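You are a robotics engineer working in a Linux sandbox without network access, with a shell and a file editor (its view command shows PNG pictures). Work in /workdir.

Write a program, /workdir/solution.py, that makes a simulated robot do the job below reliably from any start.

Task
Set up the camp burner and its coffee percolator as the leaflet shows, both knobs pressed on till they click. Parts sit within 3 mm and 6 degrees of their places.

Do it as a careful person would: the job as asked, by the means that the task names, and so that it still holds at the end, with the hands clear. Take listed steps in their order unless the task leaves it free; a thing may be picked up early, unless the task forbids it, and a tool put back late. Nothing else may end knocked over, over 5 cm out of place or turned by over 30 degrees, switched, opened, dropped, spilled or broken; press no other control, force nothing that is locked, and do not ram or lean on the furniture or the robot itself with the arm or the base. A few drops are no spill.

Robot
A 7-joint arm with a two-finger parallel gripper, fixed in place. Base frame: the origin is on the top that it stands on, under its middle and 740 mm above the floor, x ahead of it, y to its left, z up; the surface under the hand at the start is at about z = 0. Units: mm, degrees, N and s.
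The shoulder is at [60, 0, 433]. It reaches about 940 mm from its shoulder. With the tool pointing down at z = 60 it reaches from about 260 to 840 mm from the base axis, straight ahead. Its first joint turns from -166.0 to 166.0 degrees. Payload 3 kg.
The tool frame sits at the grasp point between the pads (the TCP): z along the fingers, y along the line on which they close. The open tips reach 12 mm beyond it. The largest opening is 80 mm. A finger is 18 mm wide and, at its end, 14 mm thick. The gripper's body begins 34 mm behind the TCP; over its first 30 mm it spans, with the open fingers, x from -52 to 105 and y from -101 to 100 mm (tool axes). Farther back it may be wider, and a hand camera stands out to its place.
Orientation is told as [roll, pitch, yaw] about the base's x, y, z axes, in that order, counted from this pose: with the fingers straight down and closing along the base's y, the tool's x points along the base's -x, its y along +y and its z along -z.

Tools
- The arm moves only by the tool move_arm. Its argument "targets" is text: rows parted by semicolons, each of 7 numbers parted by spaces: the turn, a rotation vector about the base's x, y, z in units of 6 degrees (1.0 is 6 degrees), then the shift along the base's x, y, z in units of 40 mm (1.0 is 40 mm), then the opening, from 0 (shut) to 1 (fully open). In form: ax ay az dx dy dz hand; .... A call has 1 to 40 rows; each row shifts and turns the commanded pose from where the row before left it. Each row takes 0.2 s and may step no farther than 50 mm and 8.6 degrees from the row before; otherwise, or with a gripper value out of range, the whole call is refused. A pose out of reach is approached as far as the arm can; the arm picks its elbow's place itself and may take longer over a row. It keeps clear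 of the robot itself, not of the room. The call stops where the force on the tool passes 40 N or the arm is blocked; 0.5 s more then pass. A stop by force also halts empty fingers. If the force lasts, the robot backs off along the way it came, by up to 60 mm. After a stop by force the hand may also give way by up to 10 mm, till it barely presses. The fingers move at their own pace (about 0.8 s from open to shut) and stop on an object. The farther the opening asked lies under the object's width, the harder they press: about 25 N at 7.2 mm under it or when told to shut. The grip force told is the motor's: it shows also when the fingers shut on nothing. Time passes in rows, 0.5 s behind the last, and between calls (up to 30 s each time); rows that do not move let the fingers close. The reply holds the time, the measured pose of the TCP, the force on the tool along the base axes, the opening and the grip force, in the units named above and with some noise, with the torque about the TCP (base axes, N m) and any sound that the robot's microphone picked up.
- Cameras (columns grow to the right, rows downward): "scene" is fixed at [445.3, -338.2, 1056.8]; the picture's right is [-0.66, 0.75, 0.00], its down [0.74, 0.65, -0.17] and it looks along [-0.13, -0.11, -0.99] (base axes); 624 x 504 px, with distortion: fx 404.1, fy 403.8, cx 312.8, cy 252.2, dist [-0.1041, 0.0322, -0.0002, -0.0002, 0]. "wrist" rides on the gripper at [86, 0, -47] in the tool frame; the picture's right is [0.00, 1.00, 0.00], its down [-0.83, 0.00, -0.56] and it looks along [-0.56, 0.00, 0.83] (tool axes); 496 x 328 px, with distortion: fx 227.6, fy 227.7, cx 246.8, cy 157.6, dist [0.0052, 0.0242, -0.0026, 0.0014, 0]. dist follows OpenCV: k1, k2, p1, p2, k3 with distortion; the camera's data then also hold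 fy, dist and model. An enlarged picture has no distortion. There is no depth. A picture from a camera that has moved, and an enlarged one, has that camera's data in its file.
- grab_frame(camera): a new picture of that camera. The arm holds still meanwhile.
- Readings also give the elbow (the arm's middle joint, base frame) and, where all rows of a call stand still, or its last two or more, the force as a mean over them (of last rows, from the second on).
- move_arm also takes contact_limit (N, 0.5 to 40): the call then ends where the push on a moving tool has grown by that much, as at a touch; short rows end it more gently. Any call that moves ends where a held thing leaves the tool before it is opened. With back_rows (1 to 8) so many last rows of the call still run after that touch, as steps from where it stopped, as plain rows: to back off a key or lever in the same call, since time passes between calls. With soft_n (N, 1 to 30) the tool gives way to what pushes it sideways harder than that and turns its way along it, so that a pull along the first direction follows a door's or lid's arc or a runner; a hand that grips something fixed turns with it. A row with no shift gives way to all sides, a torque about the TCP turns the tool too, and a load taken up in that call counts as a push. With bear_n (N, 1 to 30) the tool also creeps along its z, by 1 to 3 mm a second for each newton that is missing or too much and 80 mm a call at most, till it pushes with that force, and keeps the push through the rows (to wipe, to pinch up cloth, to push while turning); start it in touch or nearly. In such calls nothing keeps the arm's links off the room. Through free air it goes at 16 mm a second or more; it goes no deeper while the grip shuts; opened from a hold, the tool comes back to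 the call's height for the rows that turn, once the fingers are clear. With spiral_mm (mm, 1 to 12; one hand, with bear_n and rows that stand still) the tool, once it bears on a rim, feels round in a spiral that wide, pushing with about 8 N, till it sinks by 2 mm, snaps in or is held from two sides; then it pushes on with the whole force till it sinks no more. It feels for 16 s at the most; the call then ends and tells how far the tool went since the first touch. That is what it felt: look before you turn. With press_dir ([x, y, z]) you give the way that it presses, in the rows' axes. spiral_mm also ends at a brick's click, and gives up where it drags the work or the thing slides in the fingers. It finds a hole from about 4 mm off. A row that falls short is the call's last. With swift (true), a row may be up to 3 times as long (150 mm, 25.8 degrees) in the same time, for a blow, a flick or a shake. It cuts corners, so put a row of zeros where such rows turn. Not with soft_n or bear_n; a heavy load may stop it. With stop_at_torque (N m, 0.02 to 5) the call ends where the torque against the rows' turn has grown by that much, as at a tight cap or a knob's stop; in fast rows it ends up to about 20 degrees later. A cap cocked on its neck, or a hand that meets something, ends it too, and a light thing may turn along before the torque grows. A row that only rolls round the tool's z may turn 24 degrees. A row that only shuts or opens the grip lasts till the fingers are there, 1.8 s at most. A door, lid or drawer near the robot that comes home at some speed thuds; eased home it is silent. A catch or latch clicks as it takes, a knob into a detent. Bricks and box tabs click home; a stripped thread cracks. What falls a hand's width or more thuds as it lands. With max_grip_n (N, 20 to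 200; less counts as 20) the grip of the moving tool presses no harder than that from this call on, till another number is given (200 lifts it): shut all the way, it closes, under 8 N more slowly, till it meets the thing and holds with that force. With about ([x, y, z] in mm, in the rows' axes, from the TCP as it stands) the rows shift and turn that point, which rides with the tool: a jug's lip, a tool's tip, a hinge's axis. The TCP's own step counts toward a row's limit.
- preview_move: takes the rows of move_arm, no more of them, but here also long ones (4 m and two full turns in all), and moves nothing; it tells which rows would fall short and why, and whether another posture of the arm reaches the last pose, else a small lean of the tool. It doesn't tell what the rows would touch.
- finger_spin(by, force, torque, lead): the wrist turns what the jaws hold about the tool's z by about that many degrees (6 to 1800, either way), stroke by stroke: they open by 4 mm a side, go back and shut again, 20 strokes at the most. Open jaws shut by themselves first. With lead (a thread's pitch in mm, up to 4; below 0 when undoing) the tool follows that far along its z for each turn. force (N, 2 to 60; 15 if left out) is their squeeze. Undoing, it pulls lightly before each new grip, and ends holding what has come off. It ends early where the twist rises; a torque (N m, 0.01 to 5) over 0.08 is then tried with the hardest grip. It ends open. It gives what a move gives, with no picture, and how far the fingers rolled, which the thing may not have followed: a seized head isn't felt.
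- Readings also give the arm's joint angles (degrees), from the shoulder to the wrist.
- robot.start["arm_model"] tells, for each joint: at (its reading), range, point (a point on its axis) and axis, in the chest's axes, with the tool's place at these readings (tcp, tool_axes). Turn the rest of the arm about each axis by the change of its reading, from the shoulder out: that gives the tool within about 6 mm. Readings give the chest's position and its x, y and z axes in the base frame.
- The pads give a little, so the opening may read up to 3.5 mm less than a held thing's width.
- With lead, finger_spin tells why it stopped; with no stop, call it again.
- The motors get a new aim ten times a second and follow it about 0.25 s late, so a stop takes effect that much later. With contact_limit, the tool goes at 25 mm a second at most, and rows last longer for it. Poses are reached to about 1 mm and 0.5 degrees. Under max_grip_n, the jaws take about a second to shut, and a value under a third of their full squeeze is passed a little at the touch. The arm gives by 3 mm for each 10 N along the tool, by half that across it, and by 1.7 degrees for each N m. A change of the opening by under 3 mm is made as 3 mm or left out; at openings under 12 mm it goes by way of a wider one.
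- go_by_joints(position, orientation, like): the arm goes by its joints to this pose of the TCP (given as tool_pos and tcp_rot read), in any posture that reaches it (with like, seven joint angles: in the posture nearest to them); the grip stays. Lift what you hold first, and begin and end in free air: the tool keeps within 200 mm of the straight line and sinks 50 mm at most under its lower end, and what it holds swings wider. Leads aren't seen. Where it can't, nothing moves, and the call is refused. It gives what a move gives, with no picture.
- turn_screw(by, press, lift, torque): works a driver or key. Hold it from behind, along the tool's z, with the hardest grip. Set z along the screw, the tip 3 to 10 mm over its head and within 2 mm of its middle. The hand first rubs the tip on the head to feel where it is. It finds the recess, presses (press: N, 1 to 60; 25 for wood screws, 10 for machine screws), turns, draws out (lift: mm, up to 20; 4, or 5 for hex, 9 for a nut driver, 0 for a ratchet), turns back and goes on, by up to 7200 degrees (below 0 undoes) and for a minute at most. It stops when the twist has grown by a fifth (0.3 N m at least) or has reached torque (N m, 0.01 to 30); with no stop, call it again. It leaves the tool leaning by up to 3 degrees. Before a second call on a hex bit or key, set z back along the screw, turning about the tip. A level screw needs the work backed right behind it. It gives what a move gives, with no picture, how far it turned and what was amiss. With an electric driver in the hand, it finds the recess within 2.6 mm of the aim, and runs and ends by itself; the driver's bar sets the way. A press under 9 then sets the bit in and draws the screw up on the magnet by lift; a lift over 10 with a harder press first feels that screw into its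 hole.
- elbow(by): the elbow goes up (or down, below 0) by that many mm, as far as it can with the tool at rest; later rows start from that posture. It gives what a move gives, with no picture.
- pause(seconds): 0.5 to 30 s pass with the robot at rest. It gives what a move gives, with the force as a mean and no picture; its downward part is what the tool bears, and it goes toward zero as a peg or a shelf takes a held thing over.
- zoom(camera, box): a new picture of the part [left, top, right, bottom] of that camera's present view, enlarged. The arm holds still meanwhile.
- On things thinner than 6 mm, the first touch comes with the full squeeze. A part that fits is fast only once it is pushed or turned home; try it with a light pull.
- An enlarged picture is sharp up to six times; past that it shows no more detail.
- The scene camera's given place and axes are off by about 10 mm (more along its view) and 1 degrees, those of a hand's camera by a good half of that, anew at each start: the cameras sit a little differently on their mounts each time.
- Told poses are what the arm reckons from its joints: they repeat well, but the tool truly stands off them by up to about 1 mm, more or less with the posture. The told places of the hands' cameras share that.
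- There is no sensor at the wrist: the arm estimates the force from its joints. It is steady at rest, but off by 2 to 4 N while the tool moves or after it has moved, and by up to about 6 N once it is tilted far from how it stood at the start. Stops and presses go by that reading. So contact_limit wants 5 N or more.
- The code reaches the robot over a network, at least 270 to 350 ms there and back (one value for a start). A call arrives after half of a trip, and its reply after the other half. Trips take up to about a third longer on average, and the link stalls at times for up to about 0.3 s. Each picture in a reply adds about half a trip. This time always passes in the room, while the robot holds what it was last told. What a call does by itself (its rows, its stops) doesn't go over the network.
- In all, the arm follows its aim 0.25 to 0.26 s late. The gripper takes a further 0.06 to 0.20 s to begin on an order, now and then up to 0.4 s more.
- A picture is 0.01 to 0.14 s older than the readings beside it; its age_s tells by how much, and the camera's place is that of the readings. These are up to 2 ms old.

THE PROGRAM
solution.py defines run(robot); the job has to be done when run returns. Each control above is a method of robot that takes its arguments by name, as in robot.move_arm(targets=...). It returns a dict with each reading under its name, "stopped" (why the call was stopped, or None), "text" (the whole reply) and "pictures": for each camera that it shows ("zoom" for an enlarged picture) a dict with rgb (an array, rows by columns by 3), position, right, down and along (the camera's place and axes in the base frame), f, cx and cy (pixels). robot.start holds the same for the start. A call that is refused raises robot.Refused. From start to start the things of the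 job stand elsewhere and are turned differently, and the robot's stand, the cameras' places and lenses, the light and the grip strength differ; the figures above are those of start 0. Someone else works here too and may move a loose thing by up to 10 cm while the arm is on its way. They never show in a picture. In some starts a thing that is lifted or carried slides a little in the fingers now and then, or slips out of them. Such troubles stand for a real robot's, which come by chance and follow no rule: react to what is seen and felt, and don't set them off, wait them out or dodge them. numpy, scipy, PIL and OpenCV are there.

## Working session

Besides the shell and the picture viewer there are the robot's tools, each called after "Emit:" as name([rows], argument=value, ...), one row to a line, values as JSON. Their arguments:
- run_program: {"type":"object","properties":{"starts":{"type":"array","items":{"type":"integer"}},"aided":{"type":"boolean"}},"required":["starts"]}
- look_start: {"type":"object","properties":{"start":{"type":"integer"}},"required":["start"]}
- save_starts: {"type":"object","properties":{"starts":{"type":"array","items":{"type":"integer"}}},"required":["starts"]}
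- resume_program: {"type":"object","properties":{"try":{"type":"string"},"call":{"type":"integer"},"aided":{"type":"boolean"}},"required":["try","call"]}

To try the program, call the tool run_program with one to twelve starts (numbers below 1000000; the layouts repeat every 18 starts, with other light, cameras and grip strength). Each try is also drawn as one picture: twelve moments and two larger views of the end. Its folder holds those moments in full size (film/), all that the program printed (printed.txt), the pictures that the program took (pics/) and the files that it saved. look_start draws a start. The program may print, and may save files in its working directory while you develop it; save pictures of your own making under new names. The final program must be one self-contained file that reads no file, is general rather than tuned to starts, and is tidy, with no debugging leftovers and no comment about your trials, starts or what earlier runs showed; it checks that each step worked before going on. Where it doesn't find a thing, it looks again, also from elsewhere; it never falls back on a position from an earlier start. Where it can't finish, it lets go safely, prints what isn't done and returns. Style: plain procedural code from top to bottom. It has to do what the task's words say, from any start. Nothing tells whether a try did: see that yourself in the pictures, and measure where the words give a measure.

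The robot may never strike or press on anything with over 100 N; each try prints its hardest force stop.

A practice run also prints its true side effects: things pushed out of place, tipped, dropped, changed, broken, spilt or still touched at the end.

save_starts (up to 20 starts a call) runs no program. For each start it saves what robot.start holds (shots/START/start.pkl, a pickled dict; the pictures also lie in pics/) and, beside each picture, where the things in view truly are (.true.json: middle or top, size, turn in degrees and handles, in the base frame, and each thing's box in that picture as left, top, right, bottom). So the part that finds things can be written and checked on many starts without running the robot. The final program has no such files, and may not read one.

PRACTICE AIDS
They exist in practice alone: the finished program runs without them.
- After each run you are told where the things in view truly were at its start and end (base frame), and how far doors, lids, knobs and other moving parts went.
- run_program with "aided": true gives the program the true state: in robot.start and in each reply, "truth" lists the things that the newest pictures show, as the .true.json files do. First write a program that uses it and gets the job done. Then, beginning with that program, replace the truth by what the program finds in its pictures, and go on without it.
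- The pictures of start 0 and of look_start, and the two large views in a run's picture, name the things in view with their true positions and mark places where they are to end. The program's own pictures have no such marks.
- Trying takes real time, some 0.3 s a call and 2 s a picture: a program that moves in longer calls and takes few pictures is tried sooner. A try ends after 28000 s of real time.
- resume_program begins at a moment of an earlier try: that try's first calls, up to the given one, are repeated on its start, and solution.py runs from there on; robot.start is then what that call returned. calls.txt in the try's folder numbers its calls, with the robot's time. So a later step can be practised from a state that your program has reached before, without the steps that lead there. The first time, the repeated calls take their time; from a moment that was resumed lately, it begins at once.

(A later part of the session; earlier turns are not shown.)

```bash
cd /workdir; cat src/a_geometry.py src/b_models.py
```

```text
"""Sets up the camp burner and its percolator.

Every thing is found by matching the edges of its shape in the hand camera's pictures.
Poses are 4 x 4 matrices in mm; a part's frame has its origin in the middle of its foot.
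"""
from types import SimpleNamespace

import cv2
import numpy as np
from scipy.optimize import least_squares
from scipy.spatial import cKDTree
from scipy.spatial.transform import Rotation

S = SimpleNamespace()


# ---------------------------------------------------------------- geometry

def turn(x=0.0, y=0.0, z=0.0):
    pose = np.eye(4)
    pose[:3, :3] = Rotation.from_rotvec(np.radians([x, y, z])).as_matrix()
    return pose


def shift(x=0.0, y=0.0, z=0.0):
    pose = np.eye(4)
    pose[:3, 3] = x, y, z
    return pose


def apply(pose, points):
    return np.asarray(points) @ pose[:3, :3].T + pose[:3, 3]


def unit(vectors):
    return vectors / np.maximum(np.linalg.norm(vectors, axis=-1, keepdims=True), 1e-9)


def moved(pose, step):
    """The pose shifted by step[:3] and turned about its own origin by step[3:] (degrees)."""
    result = turn(*step[3:]) @ pose
    result[:3, 3] = pose[:3, 3] + step[:3]
    return result


def difference(start, end):
    """The step for which moved(start, step) is end; also for stacks of poses."""
    spin = Rotation.from_matrix(end[..., :3, :3] @ np.swapaxes(start[..., :3, :3], -1, -2))
    return np.concatenate([end[..., :3, 3] - start[..., :3, 3], np.degrees(spin.as_rotvec())], -1)


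def distance(start, end):
    return np.linalg.norm(end[..., :3, 3] - start[..., :3, 3], axis=-1)


def tilt(pose):
    return np.degrees(np.arccos(np.clip(pose[..., 2, 2], -1, 1)))


def heading(pose):
    return np.degrees(np.arctan2(pose[1, 0] - pose[0, 1], pose[0, 0] + pose[1, 1]))


def upright(pose):
    return shift(*pose[:3, 3]) @ turn(z=heading(pose))


def lattice(xs, ys, zs):
    return np.stack(np.meshgrid(xs, ys, zs, indexing='ij'), -1).reshape(-1, 3).astype(float)


def spaced(start, end, spacing):
    """Evenly spread points along a segment, without its ends."""
    count = int(np.linalg.norm(end - start) / spacing + 0.63)
    return start + (np.arange(count)[:, None] + 0.5) / max(count, 1) * (end - start)


def circle(radius, height, spacing):
    angles = np.linspace(0, 2 * np.pi, max(8, int(2 * np.pi * radius / spacing)), endpoint=False)
    return np.stack([radius * np.cos(angles), radius * np.sin(angles), np.full(len(angles), height)], 1)


def loop(corners):
    return list(zip(corners, np.roll(corners, -1, 0)))


DOWN = turn(y=180)


# ---------------------------------------------------------------- the shapes of the things

def stencil(polygon):
    """A polygon as a mask of quarter millimetres, shrunk by one of them."""
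    low = polygon.min(0) - 1
    mask = np.zeros(np.ceil((polygon.max(0) + 1 - low) * 4).astype(int)[::-1], np.uint8)
    cv2.fillPoly(mask, [np.round((polygon - low) * 64).astype(np.int32)], 1, shift=4)
    return low, cv2.erode(mask, np.ones((3, 3), np.uint8)) > 0


def covers(solid, across, up):
    low, mask = solid['stencil']
    column = np.clip((across - low[0]) * 4 + 0.5, 0, mask.shape[1] - 1).astype(np.int32)
    row = np.clip((up - low[1]) * 4 + 0.5, 0, mask.shape[0] - 1).astype(np.int32)
    return mask[row, column]


def turned(profile, rims=(), walls=(), frame=np.eye(4)):
    """A round solid from (radius, height) pairs; rims numbers its sharp corners, walls the faces that outline it."""
    profile = np.array(profile, float)
    filled = np.where([True, False] & (profile == 0), -1, profile)
    return dict(form='turned', corners=profile, rims=rims, walls=walls, frame=frame, stencil=stencil(filled))


def slab(polygon, half, frame=np.eye(4), drawn=True):
    """A flat solid from (x, z) corners that reaches half its thickness to either side."""
    polygon = np.array(polygon, float)
    front, back = np.insert(polygon, 1, half, 1), np.insert(polygon, 1, -half, 1)
    segments = loop(front) + loop(back) + list(zip(front, back)) if drawn else []
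    return dict(form='slab', corners=polygon, half=half, segments=segments, frame=frame, stencil=stencil(polygon))


def block(x0, x1, half, z0, z1, frame=np.eye(4), drawn=False):
    return slab([(x0, z0), (x1, z0), (x1, z1), (x0, z1)], half, frame, drawn)


def tube(path, radius):
    """Round rods from one (x, z) corner to the next."""
    return [turned([(0, 0), (radius, 0), (radius, np.hypot(*run)), (0, np.hypot(*run))], (), (1,),
                   shift(x, 0, z) @ turn(y=np.degrees(np.arctan2(*run))))
            for (x, z), run in zip(path, np.diff(path, axis=0))]


def creases(corners, frame=np.eye(4)):
    return dict(form='lines', segments=loop(np.array(corners, float)), frame=frame)


def rectangle(half_x, half_y, height, frame=np.eye(4)):
    return creases(np.array([(-1, -1, 1), (1, -1, 1), (1, 1, 1), (-1, 1, 1)]) * [half_x, half_y, height], frame)


SLOTS = [turn(z=angle) @ shift(x=51) for angle in (90, 210, 330)]
VALVE = shift(y=-90)
SHEET = turn(x=60) @ shift(y=150)
SHAPES = {
    'burner': [
        turned([(0, 0), (72, 0), (72, 18), (66, 32), (0, 32)]),
        turned([(14, 32), (14, 48), (10.75, 48), (9.45, 46.5), (9.45, 32)], (1, 2, 3)),
        turned([(0, 24), (7, 24), (7, 26), (2.5, 26), (2.5, 36), (0, 36)], (2,), (3,), VALVE),
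        block(-16, 16, 19, 0, 24, shift(y=-89)),
        *[block(-12, 12, 6.5, 32, 48, slot) for slot in SLOTS],
        *[rectangle(*half, 48, slot) for slot in SLOTS for half in ((12, 6.5), (9.85, 3.85))]],
    'gas knob': [turned([(0, 0), (14, 0), (14, 14), (12, 16), (0, 16)], (1, 2, 3), (1,))],
    'burner head': [turned([(0, 0), (9, 0), (9, 16), (24, 16), (24, 26), (18.4, 26), (16.9, 24.3), (16.9, 19),
                            (0, 19)], (3, 4, 5, 6, 7), (3,))],
    'burner cap': [turned([(0, 0), (16, 0), (16, 6), (25, 6), (25, 13.7), (22, 16), (0, 16)], (3,), (3, 4))],
    'support': [slab([(-8, 0), (8, 0), (8, 54), (3, 54), (-1.5, 44), (-23, 44), (-23, 39), (-8, 30)], 2)],
    'pot': [
        turned([(0, 0), (47.6, 0), (43, 120), (41.2, 120), (40, 118.5), (44.6, 4), (31, 4), (31, 10), (28.2, 10),
                (25.7, 7), (25.7, 4), (0, 4)], (1, 2, 4), (1,)),
        *tube([(43, 104), (70, 104), (78, 95.5), (78, 51.5), (46, 35)], 4.5),
        slab([(-43, 116), (-60, 117), (-45, 92)], 4, drawn=False),
        creases([(-41, 11, 117), (-62.3, 0, 119), (-41, -11, 117)])],
    'pump stem': [turned([(0, 0), (25, 0), (25, 3), (3.5, 13.5), (3.5, 62), (8, 62), (8, 65), (3.5, 65), (3.5, 119),
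                          (2.5, 120), (0, 120)], (1, 2, 6, 9), (3, 7))],
    'stem foot': [turned([(0, 0), (25, 0), (25, 3), (0, 15)], (1, 2))],
    'basket': [turned([(3.9, 0), (35, 0), (35, 38), (32.4, 38), (32.4, 2), (7, 2), (7, 36), (5.2, 36), (3.9, 34.7)],
                      (1, 2, 3, 6, 7), (1, 5))],
    'spreader plate': [turned([(3.9, 0), (35, 0), (35, 2.5), (8.5, 2.5), (8.5, 12), (5.4, 12), (3.9, 10.5)],
                              (1, 2, 3, 4, 5), (3,))],
    'lid': [turned([(0, 0), (39, 0), (39, 6), (45, 6), (45, 8.5), (12.9, 10), (12.9, 20.5), (12, 22), (9.8, 22),
                    (9.8, 10), (0, 10)], (3, 4, 7, 8), (5,))],
    'lid knob': [turned([(0, 0), (17.6, 0), (17.6, 13), (16, 20), (12, 24), (0, 26)], (1, 2), (1, 2))],
    'holder': [block(-13.2, 13.2, 7.2, 0, 15, drawn=True)],
    'wooden ring': [turned([(12, 0), (18, 0), (18, 15), (12, 15)], (1, 2, 3), (1,))],
    'stand': [block(-260, 90, 203, 75, 100, shift(y=72))],
    'robot': [turned([(0, 100), (76, 100), (72, 160), (60, 240), (70, 380), (70, 480), (0, 480)]),
              block(-160, 0, 95, 100, 150)],
    'leaflet': [
        slab([(-150, 0), (150, 0), (0, -130)], 210, SHEET @ turn(z=90), drawn=False),
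        rectangle(210, 150, 0, SHEET)],
}


def surface(solids, spacing):
    """Points spread over the faces of solids."""
    points = []
    for solid in solids:
        if solid['form'] == 'lines':
            continue
        rim = np.vstack([solid['corners']] + [spaced(a, b, spacing) for a, b in loop(solid['corners'])])
        if solid['form'] == 'turned':
            own = np.vstack([circle(radius, height, spacing) for radius, height in rim])
        else:
            half, low, high = solid['half'], rim.min(0), rim.max(0)
            faces = lattice(np.arange(low[0], high[0], spacing), [-half, half], np.arange(low[1], high[1], spacing))
            own = np.vstack([faces[covers(solid, faces[:, 0], faces[:, 2])]]
                            + [np.insert(rim, 1, y, 1) for y in np.linspace(-half, half, int(2 * half / spacing) + 2)])
        points.append(apply(solid['frame'], own))
    return np.vstack(points)


def outline(solids, eye, spacing):
    """Points and directions of the edges that solids may show to an eye."""
    points, directions = [], []
    for solid in solids:
        segments, pieces = list(solid.get('segments', [])), []
        if solid['form'] == 'turned':
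            x, y, z = own_eye = apply(np.linalg.inv(solid['frame']), eye)
            for index in {wall + end for wall in solid['walls'] for end in (0, 1)} - set(solid['rims']):
                ring = circle(*solid['corners'][index], spacing)
                sight = own_eye - ring
                outward = (sight * unit(ring * [1, 1, 0])).sum(1)
                below, above = (rise * outward - run * sight[:, 2] > 0
                                for run, rise in np.diff(solid['corners'][index - 1:index + 2], axis=0))
                pieces.append((ring[below != above], unit(np.cross([0, 0, 1], ring[below != above]))))
            for index in solid['rims']:
                ring = circle(*solid['corners'][index], spacing)
                pieces.append((ring, unit(np.cross([0, 0, 1], ring))))
            for index in solid['walls']:
                (r0, z0), (r1, z1) = solid['corners'][index:index + 2]
                cosine = (r0 + (r1 - r0) * (z - z0) / (z1 - z0)) / max(np.hypot(x, y), 1e-9)
                for angle in np.arctan2(y, x) + np.array([1, -1]) * np.arccos(cosine) if abs(cosine) < 1 else []:
                    c, s = np.cos(angle), np.sin(angle)
                    segments.append(np.array([[r0 * c, r0 * s, z0], [r1 * c, r1 * s, z1]]))
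        for start, end in segments:
            line = spaced(start, end, spacing)
            pieces.append((line, np.tile(unit(end - start), (len(line), 1))))
        for own, along in pieces:
            points.append(apply(solid['frame'], own))
            directions.append(along @ solid['frame'][:3, :3].T)
    return np.vstack(points), np.vstack(directions)


RAY = np.concatenate([np.arange(0.3, 6, 0.45), np.arange(6, 40, 1.0), np.arange(40, 260, 2.0),
                      np.arange(260, 500, 10.0)]).astype(np.float32)


def hidden(solids, pose, points, eye):
    """Which points the solids, standing at a pose, hide from an eye."""
    rays = unit(eye - points)
    result = np.zeros(len(points), bool)
    for solid in solids:
        if solid['form'] == 'lines':
            continue
        inverse = np.linalg.inv(pose @ solid['frame'])
        starts, ways = apply(inverse, points), rays @ inverse[:3, :3].T
        ahead = np.maximum(-(starts * ways).sum(1, keepdims=True), 0)
        size = np.hypot(np.linalg.norm(solid['corners'], axis=1).max(), solid.get('half', 0))
        near = np.flatnonzero((np.linalg.norm(starts + ahead * ways, axis=1) < size) & ~result)
        starts = starts + np.maximum(ahead - size, 0) * ways
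        x, y, z = [starts[near, i, None].astype(np.float32) + ways[near, i, None].astype(np.float32) * RAY
                   for i in range(3)]
        if solid['form'] == 'turned':
            result[near] = covers(solid, np.hypot(x, y), z).any(1)
        else:
            result[near] = (covers(solid, x, z) & (np.abs(y) < solid['half'] - 0.2)).any(1)
    return result


def kind(name):
    return name.rstrip(' 0123456789')


LARGE = ('stand', 'robot', 'leaflet')
SKINS = {name: surface(solids, 12 if name in LARGE else 6) for name, solids in SHAPES.items()}
RADII = {name: np.hypot(*skin[skin[:, 2] < skin[:, 2].min() + 25, :2].T).max() for name, skin in SKINS.items()}


def skin_of(name, pose):
    return apply(pose, SKINS[kind(name)])


def solids_of(name, pose):
    """A thing's solids; a support that stands on the board has its holder round it."""
    return SHAPES[kind(name)] + (SHAPES['holder'] if kind(name) == 'support' and pose[2, 3] < 12 else [])
```

```bash
cd /workdir; cat src/c_arm.py
```

```text
# ---------------------------------------------------------------- the arm's reach and room

# Boxes round the hand in the tool's axes: x from, x to, half width, z from, z to.
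HAND = [(-21, 21, 101, -110, -34), (-52, -20, 15, -84, -45), (20, 113, 14, -110, -60), (80, 105, 14, -60, -48),
        (-35, 35, 88, -152, -110), (-46, 46, 46, -260, -110)]
# Boxes round a finger: half its breadth, its thickness from the pad outward, z from, z to.
FINGER = [(9, 14.5, -5.5, 12), (10, 18.5, -10, -5.5), (10, 20.5, -14, -10), (10.5, 22.5, -18, -14),
          (10.5, 24.5, -34, -18)]
BOARD = 8.0
ROOMY = 30.0


def read_arm(start):
    model, chest = start['arm_model'], np.array(start['chest position'])
    S.rest, S.limits = np.radians(model['at']), np.radians(model['range'])
    S.pivots, S.axes = np.array(model['point']) + chest, unit(np.array(model['axis']))
    S.rest_tool = shift(*(model['tcp'] + chest))
    S.rest_tool[:3, :3] = Rotation.from_matrix(np.array(model['tool_axes']).T).as_matrix()
    S.base = S.pivots[0] * [1, 1, 0]
    S.things = {'stand': shift(*S.base), 'robot': shift(*S.base)}


def forward(joints):
    """Tool poses, joint places and joint axes for rows of joint angles."""
    chain = np.tile(np.eye(4), (len(joints), 1, 1))
    link = chain.copy()
    places, axes = [], []
    for angles, pivot, axis in zip((joints - S.rest).T, S.pivots, S.axes):
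        places.append(chain[:, :3, :3] @ pivot + chain[:, :3, 3])
        axes.append(chain[:, :3, :3] @ axis)
        link[:, :3, :3] = Rotation.from_rotvec(np.outer(angles, axis)).as_matrix()
        link[:, :3, 3] = pivot - link[:, :3, :3] @ pivot
        chain = chain @ link
    return chain @ S.rest_tool, np.stack(places, 1), np.stack(axes, 1)


def solve(tools, joints=None):
    """Joint angles for tool poses, elbow up or near the given ones, and by how many mm they miss."""
    low, high = S.limits[:, 0] + 0.05, S.limits[:, 1] - 0.05
    low[3] = 0.66
    if joints is None:
        joints = np.tile([0, 0.5, 0, 2.1, 0, 0.55, 0], (len(tools), 1))
        joints[:, 0] = np.arctan2(tools[:, 1, 3] - S.base[1], tools[:, 0, 3] - S.base[0])
        middle = S.limits[6].mean()
        spin = joints[:, 0] - np.arctan2(-tools[:, 0, 1], tools[:, 1, 1])
        joints[:, 6] = (spin - middle + np.pi) % (2 * np.pi) - np.pi + middle
    joints = np.clip(np.broadcast_to(joints, (len(tools), 7)), low, high)
    ease = np.array([1, 1, 0.5, 1, 0.6, 1, 1])
    for _ in range(30):
        reached, places, axes = forward(joints)
        error = difference(reached, tools) * np.repeat([1 / 300, np.pi / 180], 3)
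        effect = np.concatenate([np.cross(axes, reached[:, None, :3, 3] - places) / 300, axes], 2) * ease[:, None]
        effort = np.linalg.solve(effect.transpose(0, 2, 1) @ effect + 1e-3 * np.eye(6), error[:, :, None])
        step = (effect @ effort)[:, :, 0] * ease
        joints = np.clip(joints + step / np.maximum(1, np.abs(step).max(1, keepdims=True) / 0.3), low, high)
    return joints, 300 * np.linalg.norm(error, axis=1)


def strain(joints):
    """A cost for postures near the joints' limits or with a swung elbow."""
    spare = np.degrees(np.minimum(joints - S.limits[:, 0], S.limits[:, 1] - joints))
    spare[:, 3] = np.minimum(spare[:, 3], np.degrees(joints[:, 3]) - 36)
    return (np.clip(1 - spare / [15, 15, 15, 12, 15, 12, 25], 0, 1) ** 2).sum(1) * 3 + joints[:, 2] ** 2


def obstacles(without=()):
    """Points on everything that is known to stand in the room."""
    return np.vstack([skin_of(name, pose) for name, pose in S.things.items() if name not in without])


def hand_room(tools, width, points):
    """The gap between the hand at each pose and the points."""
    boxes = [(x0, x1, -half, half, z0, z1) for x0, x1, half, z0, z1 in HAND]
    boxes += [(-half, half, width / 2, width / 2 + thick, z0, z1) for half, thick, z0, z1 in FINGER]
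    room = np.full(len(tools), ROOMY)
    points = points.astype(np.float32)
    for index, tool in enumerate(tools.astype(np.float32)):
        x, y, z = tool[:3, :3].T @ (points - tool[:3, 3]).T
        near = (x > -52 - ROOMY) & (x < 113 + ROOMY) & (np.abs(y) < 101 + ROOMY) & (z < 12 + ROOMY) & (z > -290)
        if near.any():
            own = np.stack([x[near], np.abs(y[near]), z[near]])
            limits = np.array(boxes, np.float32).reshape(-1, 3, 2, 1)
            outside = np.maximum(np.maximum(limits[:, :, 0] - own, own - limits[:, :, 1]), 0)
            room[index] = min(ROOMY, np.sqrt((outside ** 2).sum(1).min()))
    return room


def floor_room(tools):
    """The gap between the hand's body and the boards."""
    corners = np.vstack([lattice((x0, x1), (-half, half), (z0, z1)) for x0, x1, half, z0, z1 in HAND])
    return (tools[:, 2, :3] @ corners.T).min(1) + tools[:, 2, 3] - BOARD


def arm_room(joints):
    """The gap between the forearm and the things that stand high."""
    points = obstacles(['robot', S.held])
    points = points[points[:, 2] > 95]
    _, places, axes = forward(joints)
    elbow, wrist = places[:, 3], places[:, 5]
    balls = [wrist + share * (elbow - wrist) for share in (0, 0.2, 0.4, 0.6, 0.8, 1)]
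    balls += [wrist + share * (elbow - wrist) + side * axes[:, 5] for share in (0, 0.2) for side in (-60, 60)]
    return cKDTree(points).query(np.stack(balls, 1))[0].min(1) - 65


def load_room(tools, points):
    """The gap between the held part and the points or the boards."""
    skin = SKINS[kind(S.held)]
    tree, size = cKDTree(skin), np.linalg.norm(skin, axis=1).max() + ROOMY
    room = []
    for pose in tools @ S.grip:
        near = apply(np.linalg.inv(pose), points[np.linalg.norm(points - pose[:3, 3], axis=1) < size])
        gap = tree.query(near, distance_upper_bound=ROOMY)[0].min(initial=ROOMY) - 3
        room.append(min(gap, apply(pose, skin)[:, 2].min() - BOARD))
    return np.array(room)


def free_room(tools, joints):
    """The least gap round the arm, the hand and what it holds, in free air."""
    points = obstacles([S.held])
    gaps = [hand_room(tools, S.width, points), floor_room(tools), arm_room(joints), tools[:, 2, 3] - 15 - BOARD]
    return np.min(gaps + ([load_room(tools, points)] if S.held else []), 0)


# ---------------------------------------------------------------- moving

def take_readings(reply):
    S.tool = shift(*reply['tool_pos'])
    S.tool[:3, :3] = Rotation.from_euler('xyz', reply['tcp_rot'], degrees=True).as_matrix() @ DOWN[:3, :3]
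    S.joints, S.width = np.radians(reply['joint angles']), reply['gripper_width']
    S.force = np.array(reply['ft_force'])  #dev
    S.clicked = S.clicked or 'snap' in reply['text'] or 'click' in reply['text']
    if reply['stopped'] or distance(S.tool, S.aim) > 12:
        S.aim = S.tool
    return not reply['stopped']


def as_rows(poses):
    steps = difference(np.array([S.aim, *poses[:-1]]), np.array(poses))
    return ';'.join(' '.join(f'{value:.5f}' for value in (*step[3:] / 6, *step[:3] / 40, S.opening / 80))
                    for step in steps)


def follow(poses, **options):
    """Runs one row to each pose; False if the arm was stopped."""
    for first in range(0, len(poses), 40):
        part = poses[first:first + 40]
        rows = as_rows(part)
        S.aim = part[-1]
        if not take_readings(S.robot.move_arm(targets=rows, **options)):
            return False
    return True


def line(start, end, pace):
    step = difference(start, end)
    count = int(max(np.linalg.norm(step[:3]), np.linalg.norm(step[3:]) * 4) / pace) + 1
    return [moved(start, step * (index + 1) / count) for index in range(count)]


def glide(goal, pace=8.0):
    """A short straight move, and a moment for the arm to come to rest."""
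    return follow(line(S.aim, goal, pace) + [goal] * 2)


def feel(goal, limit=6.0, pace=3.0):
    """A slow straight move that ends at a touch; False if it touched."""
    return follow(line(S.aim, goal, pace), contact_limit=limit)


def set_opening(width):
    S.opening = float(np.clip(width, 0, 80))
    return follow([S.aim])


def routes(goal):
    """Joint paths to a tool pose: the direct one, then over ever higher points."""
    ends = np.array([S.tool, goal])
    start, end = S.joints, solve(goal[None])[0][0]
    yield [start, end]
    outward = ends[:, :3, 3] * [1, 1, 0] - S.base
    to_easy_reach = unit(outward) * 470 - outward
    for level in np.arange(ends[:, 2, 3].min() + 25, ends[:, 2, 3].max() + 300, 30):
        for pull in (0, 0.35, 0.8):
            over = ends.copy()
            over[:, 2, 3] = np.maximum(over[:, 2, 3], level)
            over[:, :3, 3] += pull * to_easy_reach
            yield [start, *solve(over, np.array([start, end]))[0], end]


def plan_route(goal):
    """The lowest route that keeps its distance from everything, as poses one row apart; else None."""
    best, best_lack = None, 12.0
    for corners in routes(goal):
        joints = np.vstack([np.linspace(a, b, int(np.abs(b - a).max() / 0.02) + 2)
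                            for a, b in zip(corners, corners[1:])])
        tools = forward(joints)[0]
        steps = difference(tools[:-1], tools[1:])
        gone = np.cumsum([0, *np.maximum(np.linalg.norm(steps[:, :3], axis=1), 3 * np.linalg.norm(steps[:, 3:], axis=1))])
        marks = np.linspace(0, gone[-1], int(gone[-1] / 10) + 2)
        joints = np.stack([np.interp(marks, gone, column) for column in joints.T], 1)
        tools = forward(joints)[0]
        room = free_room(tools, joints)
        wanted = np.minimum(20, np.minimum(room[0] + 0.15 * marks, room[-1] + 0.15 * marks[::-1]))
        lack = np.max(np.where(wanted - room > np.maximum(0.5 * wanted, 1), 99, wanted - room))
        if lack < best_lack - 1:
            best, best_lack = (tools, room), lack
        if lack < 1:
            break
    if best is None:
        return None
    tools, room = best
    offsets = np.linspace(difference(tools[0], S.aim), difference(tools[-1], goal), len(tools))
    tools = [moved(tool, offset) for tool, offset in zip(tools, offsets)]
    poses, index = [], 0
    while index < len(tools) - 1:
        in_the_open = 1 < index < len(tools) - 4 and room[index:index + 4].min() > 18
        index += 2 if in_the_open else 1
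        poses.append(tools[index])
    return poses + [goal] * 2


def travel(goal):
    """Takes the hand through free air to a tool pose; False if it didn't get there."""
    for _ in range(2):
        poses = plan_route(goal)
        note('travel', goal[:3, 3].round(), poses and len(poses))  #dev
        if poses is None or not follow(poses):
            return False
        miss = difference(S.tool, goal)
        if np.abs(miss).max() < 2:
            return True
        S.aim = S.tool
    return False
```

```bash
cd /workdir; cat src/d_vision.py
```

```text
# ---------------------------------------------------------------- pictures

def told_camera(picture):
    pose = shift(*picture['position'])
    axes = np.stack([picture['right'], picture['down'], picture['along']], 1)
    pose[:3, :3] = Rotation.from_matrix(axes).as_matrix()
    return pose


def make_view(picture):
    """A picture without distortion and in nearly linear light, with its camera's data."""
    rgb, centre = np.asarray(picture['rgb']), np.array([picture['cx'], picture['cy']])
    lens = np.array([[picture['f'], 0, centre[0]], [0, picture.get('fy', picture['f']), centre[1]], [0, 0, 1]])
    if np.any(picture.get('dist')):
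        plain = np.array([[picture['f'], 0, centre[0]], [0, picture['f'], centre[1]], [0, 0, 1]])
        maps = cv2.initUndistortRectifyMap(lens, np.array(picture['dist']), None, plain, rgb.shape[1::-1], cv2.CV_32F)
        rgb = cv2.remap(rgb, *maps, cv2.INTER_CUBIC, borderMode=cv2.BORDER_REPLICATE)
    light = cv2.GaussianBlur((rgb.astype(np.float32) / 255) ** 1.8, (0, 0), 0.9)
    tones = cv2.cvtColor(cv2.GaussianBlur(rgb.astype(np.float32) / 255, (0, 0), 0.6), cv2.COLOR_RGB2HSV)
    tones[..., 0] = (tones[..., 0] + 60) % 360 - 60
    view = SimpleNamespace(light=light, tones=tones, told=told_camera(picture), f=picture['f'], centre=centre,
                           size=np.array(rgb.shape[1::-1]), width=S.width, maps={})
    view.tool = view.told @ np.linalg.inv(S.mount)
    view.load = (S.held, view.tool @ S.grip) if S.held else None
    view.number, view.rgb = S.count, rgb  #dev
    return view


def camera(view):
    return view.told @ S.mount_error


def project(view, points):
    """Pixels and depths of points."""
    own = apply(np.linalg.inv(camera(view)), points)
    depth = np.maximum(own[..., 2:], 1)
    return own[..., :2] / depth * view.f + view.centre, depth[..., 0]


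def inside(view, pixels):
    return ((pixels > 3) & (pixels < view.size - 4)).all(-1)


def sample(view, image, points):
    """The values of an image of the view at points in the room; zero outside it."""
    pixels = project(view, points)[0]
    column, row = (np.clip(pixels[..., i] + 0.5, 0, view.size[i] - 1).astype(np.int32) for i in (0, 1))
    return image[row, column] * inside(view, pixels)


def snapshot():
    return make_view(S.robot.grab_frame(camera='wrist')['pictures']['wrist'])


def close_up(points, margin):
    """An enlarged picture of the hand camera that holds the points and so many mm round them."""
    lens = S.robot.start['pictures']['wrist']
    size = np.array(lens['rgb'].shape[1::-1])
    own = apply(np.linalg.inv(S.tool @ S.mount @ S.mount_error), points)
    depth = np.maximum(own[:, 2:], 20)
    pixels = np.clip(own[:, :2] / depth * lens['f'] + [lens['cx'], lens['cy']], 0, size)
    span = np.ptp(pixels, axis=0) + 2 * margin * lens['f'] / np.median(depth)
    span = np.round(size * np.clip((span / size).max(), 1 / 6, 1))
    corner = np.round(np.clip((pixels.min(0) + pixels.max(0) - span) / 2, 0, size - span))
    box = [int(value) for value in (*corner, *(corner + span))]
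    return make_view(S.robot.zoom(camera='wrist', box=box)['pictures']['zoom'])


FINGER_SHAPE = [slab([(-1, 12), (15, 12), (16, -5), (26, -22), (26, -34), (9, -34), (9, -20), (-1, -7)],
                     9.5, turn(z=90), drawn=False)]


def in_sight(view, name, pose, points):
    """Which points of a thing neither it, nor other things, nor the fingers hide."""
    eye = camera(view)[:3, 3]
    screens = [(solids_of(name, pose), pose)]
    screens += [(SHAPES[kind(other)], at) for other, at in S.things.items() if other not in (name, S.held)
                and kind(other) != 'holder' and (other in LARGE or distance(at, pose) < 200)]
    screens += [(FINGER_SHAPE, view.tool @ turn(z=side) @ shift(y=view.width / 2)) for side in (0, 180)]
    if view.load and view.load[0] != name:
        screens.append((SHAPES[kind(view.load[0])], view.load[1]))
    seen = inside(view, project(view, points)[0])
    for solids, at in screens:
        if seen.any():
            seen[seen] = ~hidden(solids, at, points[seen], eye)
    return seen


def visible_edges(view, name, pose, pixels_apart):
    """Points and directions, in a thing's own frame, of its edges that a view should show."""
    eye = apply(np.linalg.inv(pose), camera(view)[:3, 3])
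    points, directions = outline(solids_of(name, pose), eye, max(0.7, pixels_apart * np.linalg.norm(eye) / view.f))
    seen = in_sight(view, name, pose, apply(pose, points))
    return points[seen], directions[seen]


def edge_pixels(view, pose, points, directions):
    """Pixels, normals in the picture and depths of a thing's edge points."""
    pixels, depth = project(view, apply(pose, points))
    along = unit(project(view, apply(pose, points + 0.05 * directions))[0] - pixels)
    return pixels, along[:, ::-1] * [-1, 1], depth


# ---------------------------------------------------------------- matching edges

def nearest_edges(view, pixels, normals, reach):
    """How many pixels along its normal each point lies from an edge, and how clear that edge is (0 to 1)."""
    steps = np.arange(-int(reach) - 3, int(reach) + 4, dtype=np.float32)
    profile = 0
    for aside in (-1.5, 0, 1.5):
        at = (pixels + aside * normals[:, ::-1] * [-1, 1])[:, None] + normals[:, None] * steps[:, None]
        profile += cv2.remap(view.light, at.astype(np.float32), None, cv2.INTER_LINEAR, borderMode=cv2.BORDER_REPLICATE)
    slope = np.linalg.norm(profile[:, 2:] - profile[:, :-2], axis=2)
    before, middle, after = slope[:, :-2], slope[:, 1:-1], slope[:, 2:]
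    contrast = middle / np.sqrt(np.linalg.norm(profile[:, 2:-2], axis=2) + 0.1)
    clear = np.clip((contrast - 0.02) / 0.08, 0, 1.5) * ((middle >= before) & (middle > after))
    best = np.arange(len(pixels)), (clear * np.exp(-0.5 * (steps[2:-2] / (0.6 * reach)) ** 2)).argmax(1)
    bend = np.minimum(before[best] - 2 * middle[best] + after[best], -1e-6)
    offsets = steps[2:-2][best[1]] + np.clip(0.5 * (before[best] - after[best]) / bend, -0.5, 0.5)
    return offsets, np.minimum(clear[best], 1)


def edge_maps(view, scale):
    """For twelve directions, how near each pixel of the reduced picture is to an edge across it."""
    if scale not in view.maps:
        image = cv2.resize(view.light, None, fx=1 / scale, fy=1 / scale, interpolation=cv2.INTER_AREA)
        dx, dy = (cv2.Sobel(image, cv2.CV_32F, *order) for order in ((1, 0), (0, 1)))
        norm = 1.8 * (3 * np.linalg.norm(image, axis=2) + 0.1)
        xx, xy, yy = ((a * b).sum(2) / norm for a, b in ((dx, dx), (dx, dy), (dy, dy)))
        maps = []
        for angle in np.arange(12) * np.pi / 12:
            c, s = float(np.cos(angle)), float(np.sin(angle))
            across = np.sqrt(np.abs(c * c * xx + 2 * c * s * xy + s * s * yy))
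            along = np.sqrt(np.abs(s * s * xx - 2 * c * s * xy + c * c * yy))
            strength = np.maximum(across - 2 * along - 0.01, 0)
            maps.append(np.pad(cv2.GaussianBlur(strength / (strength + 0.05), (0, 0), 0.7), 1))
        view.maps[scale] = np.array(maps)
    return view.maps[scale]


def sweep(view, name, pose, offsets, pitch):
    """How well a thing's edges match with it shifted by each offset; these lie so many mm apart."""
    depth = project(view, pose[:3, 3])[1]
    scale = max(1, int(0.8 * pitch * view.f / depth + 0.5))
    points, directions = visible_edges(view, name, pose, max(3, 2 * scale))
    if len(points) < 8:
        return np.zeros(len(offsets))
    maps = edge_maps(view, scale)
    normals = edge_pixels(view, pose, points, directions)[1]
    layers = np.round(np.arctan2(normals[:, 1], normals[:, 0]) * 12 / np.pi).astype(int) % 12
    pixels = (project(view, apply(pose, points) + offsets[:, None])[0] + 0.5) / scale + 1
    column, row = (np.clip(pixels[..., i], 0, maps.shape[2 - i] - 1).astype(np.int32) for i in (0, 1))
    return maps[layers, row, column].sum(1) / (len(points) + 4)


def fit(view, name, pose, spread, reach, axes=np.eye(3)):
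    """Draws a thing's edges onto those of a view, from a reach of so many mm down to a pixel or two.

    spread tells how far the pose may be off: mm along, then degrees about the given axes.
    Returns the pose, the share of its edges that were found, and the information on the pose.
    """
    frame = np.kron(np.eye(2), axes)
    prior, start = frame @ np.diag(1 / np.square(spread, dtype=float)) @ frame.T, pose
    reach = max(reach * view.f / project(view, pose[:3, 3])[1], 2)
    for index, pixel_reach in enumerate([*np.geomspace(reach, 2, 8), 2, 2]):
        if index % 4 == 0:
            points, directions = visible_edges(view, name, pose, 4)
            if len(points) < 12:
                return start, 0.0, np.zeros((6, 6))
        pixels, normals, depth = edge_pixels(view, pose, points, directions)
        offsets, clear = nearest_edges(view, pixels, normals, pixel_reach)
        slant = (normals * (pixels - view.centre)).sum(1, keepdims=True) / view.f
        push = np.hstack([normals, -slant]) @ camera(view)[:3, :3].T * (view.f / depth)[:, None]
        effect = np.hstack([push, np.radians(np.cross(points @ pose[:3, :3].T, push))])
        weights = clear / (1 + (2.5 * offsets / pixel_reach) ** 2) ** 2 / pixel_reach ** 2
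        information = effect.T @ (effect * weights[:, None])
        pull = effect.T @ (weights * offsets) + prior @ difference(pose, start)
        pose = moved(pose, np.linalg.solve(information + prior, pull))
    return pose, float(np.mean(clear * np.exp(-0.5 * offsets ** 2))), information


def match(view, name, starts, reach, spread, axes=np.eye(3), pitch=1.0):
    """The best fit from several starting poses, each of them tried up to so many mm across the first two axes."""
    steps = np.arange(-reach, reach + 0.1, pitch)
    offsets = lattice(steps, steps, [0]) @ axes.T
    scores = np.array([sweep(view, name, start, offsets, pitch) for start in starts])
    fits = [fit(view, name, shift(*offsets[scores[index].argmax()]) @ starts[index], spread, 1.5 * pitch, axes)
            for index in np.argsort(-scores.max(1))[:4]]
    return max(fits, key=lambda result: result[1])


# ---------------------------------------------------------------- telling the things apart

# The least and the most hue (degrees), saturation and brightness of each thing.
SILVER, BLUE = ((-60, 0, 0.27), (300, 0.24, 1)), ((205, 0.2, 0), (248, 1, 1))
PAINTS = {'burner': ((85, 0.09, 0.12), (175, 0.5, 0.7)), 'pot': BLUE, 'lid': BLUE,
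          'gas knob': ((-20, 0.42, 0.2), (16, 1, 1)), 'lid knob': ((20, 0.5, 0.25), (37, 1, 1)),
          'burner head': ((35, 0.53, 0.2), (60, 1, 1)), 'burner cap': ((-60, 0, 0), (300, 0.25, 0.4)),
          'basket': SILVER, 'spreader plate': SILVER, 'pump stem': SILVER, 'stem foot': SILVER,
          'support': ((-60, 0, 0), (300, 0.45, 0.38)),
          'wooden ring': ((22, 0.25, 0.12), (48, 0.7, 0.8)), 'board': ((26, 0.18, 0.22), (52, 0.52, 1))}
# The height of the rim by which each thing is best known.
MAIN_RIM = {'gas knob': 14, 'burner head': 26, 'burner cap': 13, 'support': 44, 'pot': 120, 'pump stem': 3,
            'basket': 38, 'spreader plate': 3, 'lid': 8, 'lid knob': 13, 'wooden ring': 15}
KEYED = ('burner', 'support', 'pot')


def painted(view, name):
    """A mask of the pixels that have a thing's colour."""
    return cv2.inRange(view.tones, *PAINTS[kind(name)]) > 0


def share_in_sight(view, name, pose):
    """How much of a thing's edges neither the picture's border nor anything else hides."""
    eye, solids = camera(view)[:3, 3], solids_of(name, pose)
    points = apply(pose, outline(solids, apply(np.linalg.inv(pose), eye), 3)[0])
    return in_sight(view, name, pose, points[~hidden(solids, pose, points, eye)]).mean()


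def likeness(view, name, pose, quality):
    """The quality of a fit, lowered if the thing's colour isn't there or little of it is in sight."""
    skin = SKINS[kind(name)]
    skin = skin[in_sight(view, name, pose, apply(pose, skin))]
    if not len(skin):
        return 0.0
    colour = sample(view, painted(view, name), apply(pose, skin * [0.9, 0.9, 1])).mean()
    return quality * min(1, colour / 0.55) * min(1, share_in_sight(view, name, pose) / 0.65)


def turned_to_handle(view, pose):
    """The pot's pose turned to where its dark handle shows, if it shows."""
    yaws = np.arange(0, 360, 3)
    bar = np.vstack([spaced(a, b, 5) for a, b in loop(np.array([(54, 0, 104), (72, 0, 102), (78, 0, 52), (56, 0, 40)]))[:3]])
    points = np.array([apply(pose @ turn(z=yaw), bar) for yaw in yaws])
    seen = ~hidden(SHAPES['pot'][:1], pose, points.reshape(-1, 3), camera(view)[:3, 3]).reshape(len(yaws), -1)
    shade = np.log(sample(view, view.tones[..., 2], points) + 0.03)
    darker = np.minimum(np.roll(shade, 3, 0), np.roll(shade, -3, 0)) - shade
    scores = (np.tanh(3 * darker) * sample(view, painted(view, 'support'), points) * seen).sum(1)
    return pose @ turn(z=yaws[scores.argmax()]) if scores.max() > 5 else pose


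def stances(view, name, pose, feet, most_lean=0):
    """Poses with the foot at given heights, level or leaning, that keep a part's main rim on its line of sight."""
    eye, height = camera(view)[:3, 3], MAIN_RIM[kind(name)]
    sight = apply(pose, (0, 0, height)) - eye
    step = min(7, 330 / SKINS[kind(name)][:, 2].max())
    leans = [turn(*axis) for lean in np.arange(step, most_lean, step) for axis in circle(lean, 0, 1.2 * step)]
    return [shift(*(eye + sight * (foot + lean[2, 2] * height - eye[2]) / sight[2])) @ lean
            @ turn(z=heading(pose)) @ shift(z=-height) for lean in leans or [np.eye(4)] for foot in feet]


def measure_loose(view, name, pose):
    """The pose of a part near the given one, on the table, a board or a board's edge, and how like the part it looks."""
    spin = 5 if kind(name) in KEYED else 0.01
    around = apply(upright(pose), circle(RADII[kind(name)] + 6, 0, 3))
    around = around[in_sight(view, name, pose, around)]
    wood = sample(view, painted(view, 'board'), around).mean() if len(around) > 8 else 0.5
    racked = kind(name) in ('support', 'wooden ring')
    starts = stances(view, name, pose, [BOARD] if racked or wood > 0.8 else [0, BOARD])
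    if kind(name) == 'support':
        starts = [starts[0] @ flip @ turn(z=yaw) for flip in (np.eye(4), shift(x=-15) @ turn(z=180)) for yaw in (0, -6, 6)]
    best = match(view, name, starts, 5, [9, 9, 0.7, 0.5, 0.5, spin])
    if not racked:
        starts = stances(view, name, best[0], [5.5], 12 if name == 'pot' else 25) + [pose]
        leaning = match(view, name, starts, 4, [9, 9, 1.5, 5, 5, spin])
        if leaning[1] > best[1] + (0.15 if wood > 0.8 else 0.04):
            best = leaning
    if name == 'pot':
        best = match(view, name, [turned_to_handle(view, best[0]) @ turn(z=yaw) for yaw in (0, -2, 2)], 1, [2, 2, 1, 1, 1, 3])
    return best[0], likeness(view, name, *best[:2])


def likely_poses(view, name):
    """Where a view may show a thing that isn't known yet, as likeness and pose, the likeliest first."""
    name = 'stem foot' if name == 'pump stem' else name
    mask, wood, skin = painted(view, name).astype(np.uint8), painted(view, 'board'), SKINS[kind(name)]
    for other, pose in S.things.items():
        if other not in (*LARGE, S.held) and kind(other) not in ('holder', 'wooden ring'):
            cv2.fillConvexPoly(mask, cv2.convexHull(project(view, skin_of(other, pose))[0].astype(np.int32)), 0)
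    skin = skin[::len(skin) // 30] * [0.8, 0.8, 1]
    steps, tiles, found = np.arange(-30, 30, 2.5), np.arange(-480, 481, 60), []
    for tile in lattice(tiles, tiles, [0 if name == 'burner' else 6]):
        place, offsets = shift(*tile + S.middle), lattice(steps, steps, [0])
        if np.linalg.norm(tile) > 520 or not inside(view, project(view, place[:3, 3])[0]):
            continue
        if kind(name) in ('support', 'wooden ring'):
            offsets = offsets[sample(view, wood, apply(place, circle(28, 0, 8)) + offsets[:, None]).mean(1) > 0.45]
        for yaw in range(0, 360, 15 if kind(name) == 'support' else 360):
            pose = place @ turn(z=yaw)
            shares = sample(view, mask, apply(pose, skin) + offsets[:, None]).mean(1)
            fitting = np.flatnonzero(shares > 0.35)
            if len(fitting):
                scores = sweep(view, name, pose, offsets[fitting], 2.5) * np.minimum(shares[fitting], 0.7)
                found.append((scores.max(), shift(*offsets[fitting[scores.argmax()]]) @ pose))
    results = []
    for _, pose in sorted(found, key=lambda entry: -entry[0]):
        if len(results) < 5 and all(distance(pose, other) > 20 for _, other in results):
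            starts = [pose @ turn(z=yaw) for yaw in range(0, 360, 8 if kind(name) in KEYED else 360)]
            pose, quality, _ = match(view, name, starts, 7.5, [9, 9, 6, 0.5, 0.5, 5], pitch=1.5)
            results.append((likeness(view, name, pose, quality), upright(pose)))
    return sorted(results, key=lambda entry: -entry[0])


def leaflet_pose(view):
    """How well a view shows the leaflet, a white sheet that leans back from the burner, and its pose."""
    white = np.log(view.tones[..., 2] * (1 - view.tones[..., 1]) + 0.02) + 4
    inner, outer = (apply(SHEET, np.vstack([spaced(a, b, np.linalg.norm(b - a) / 14)
                                            for a, b in rectangle(210 + rim, 150 + rim, 0)['segments']]))
                    for rim in (-6, 7))
    offsets, found = lattice(range(-240, 241, 6), range(120, 380, 6), [0]), []
    for yaw in np.arange(0, 360, 2.5):
        frame = shift(*S.middle) @ turn(z=yaw)
        within, without = (sample(view, white, apply(frame, rim + offsets[:, None])) for rim in (inner, outer))
        scores = ((np.tanh(4 * (within - without)) - 0.5) * (within * without > 0)).mean(1)
        found.append((scores.max(), frame @ shift(*offsets[scores.argmax()])))
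    score, pose = max(found, key=lambda entry: entry[0])
    return score, upright(fit(view, 'leaflet', pose, [9, 9, 0.5, 0.1, 0.1, 3], 10)[0])
```

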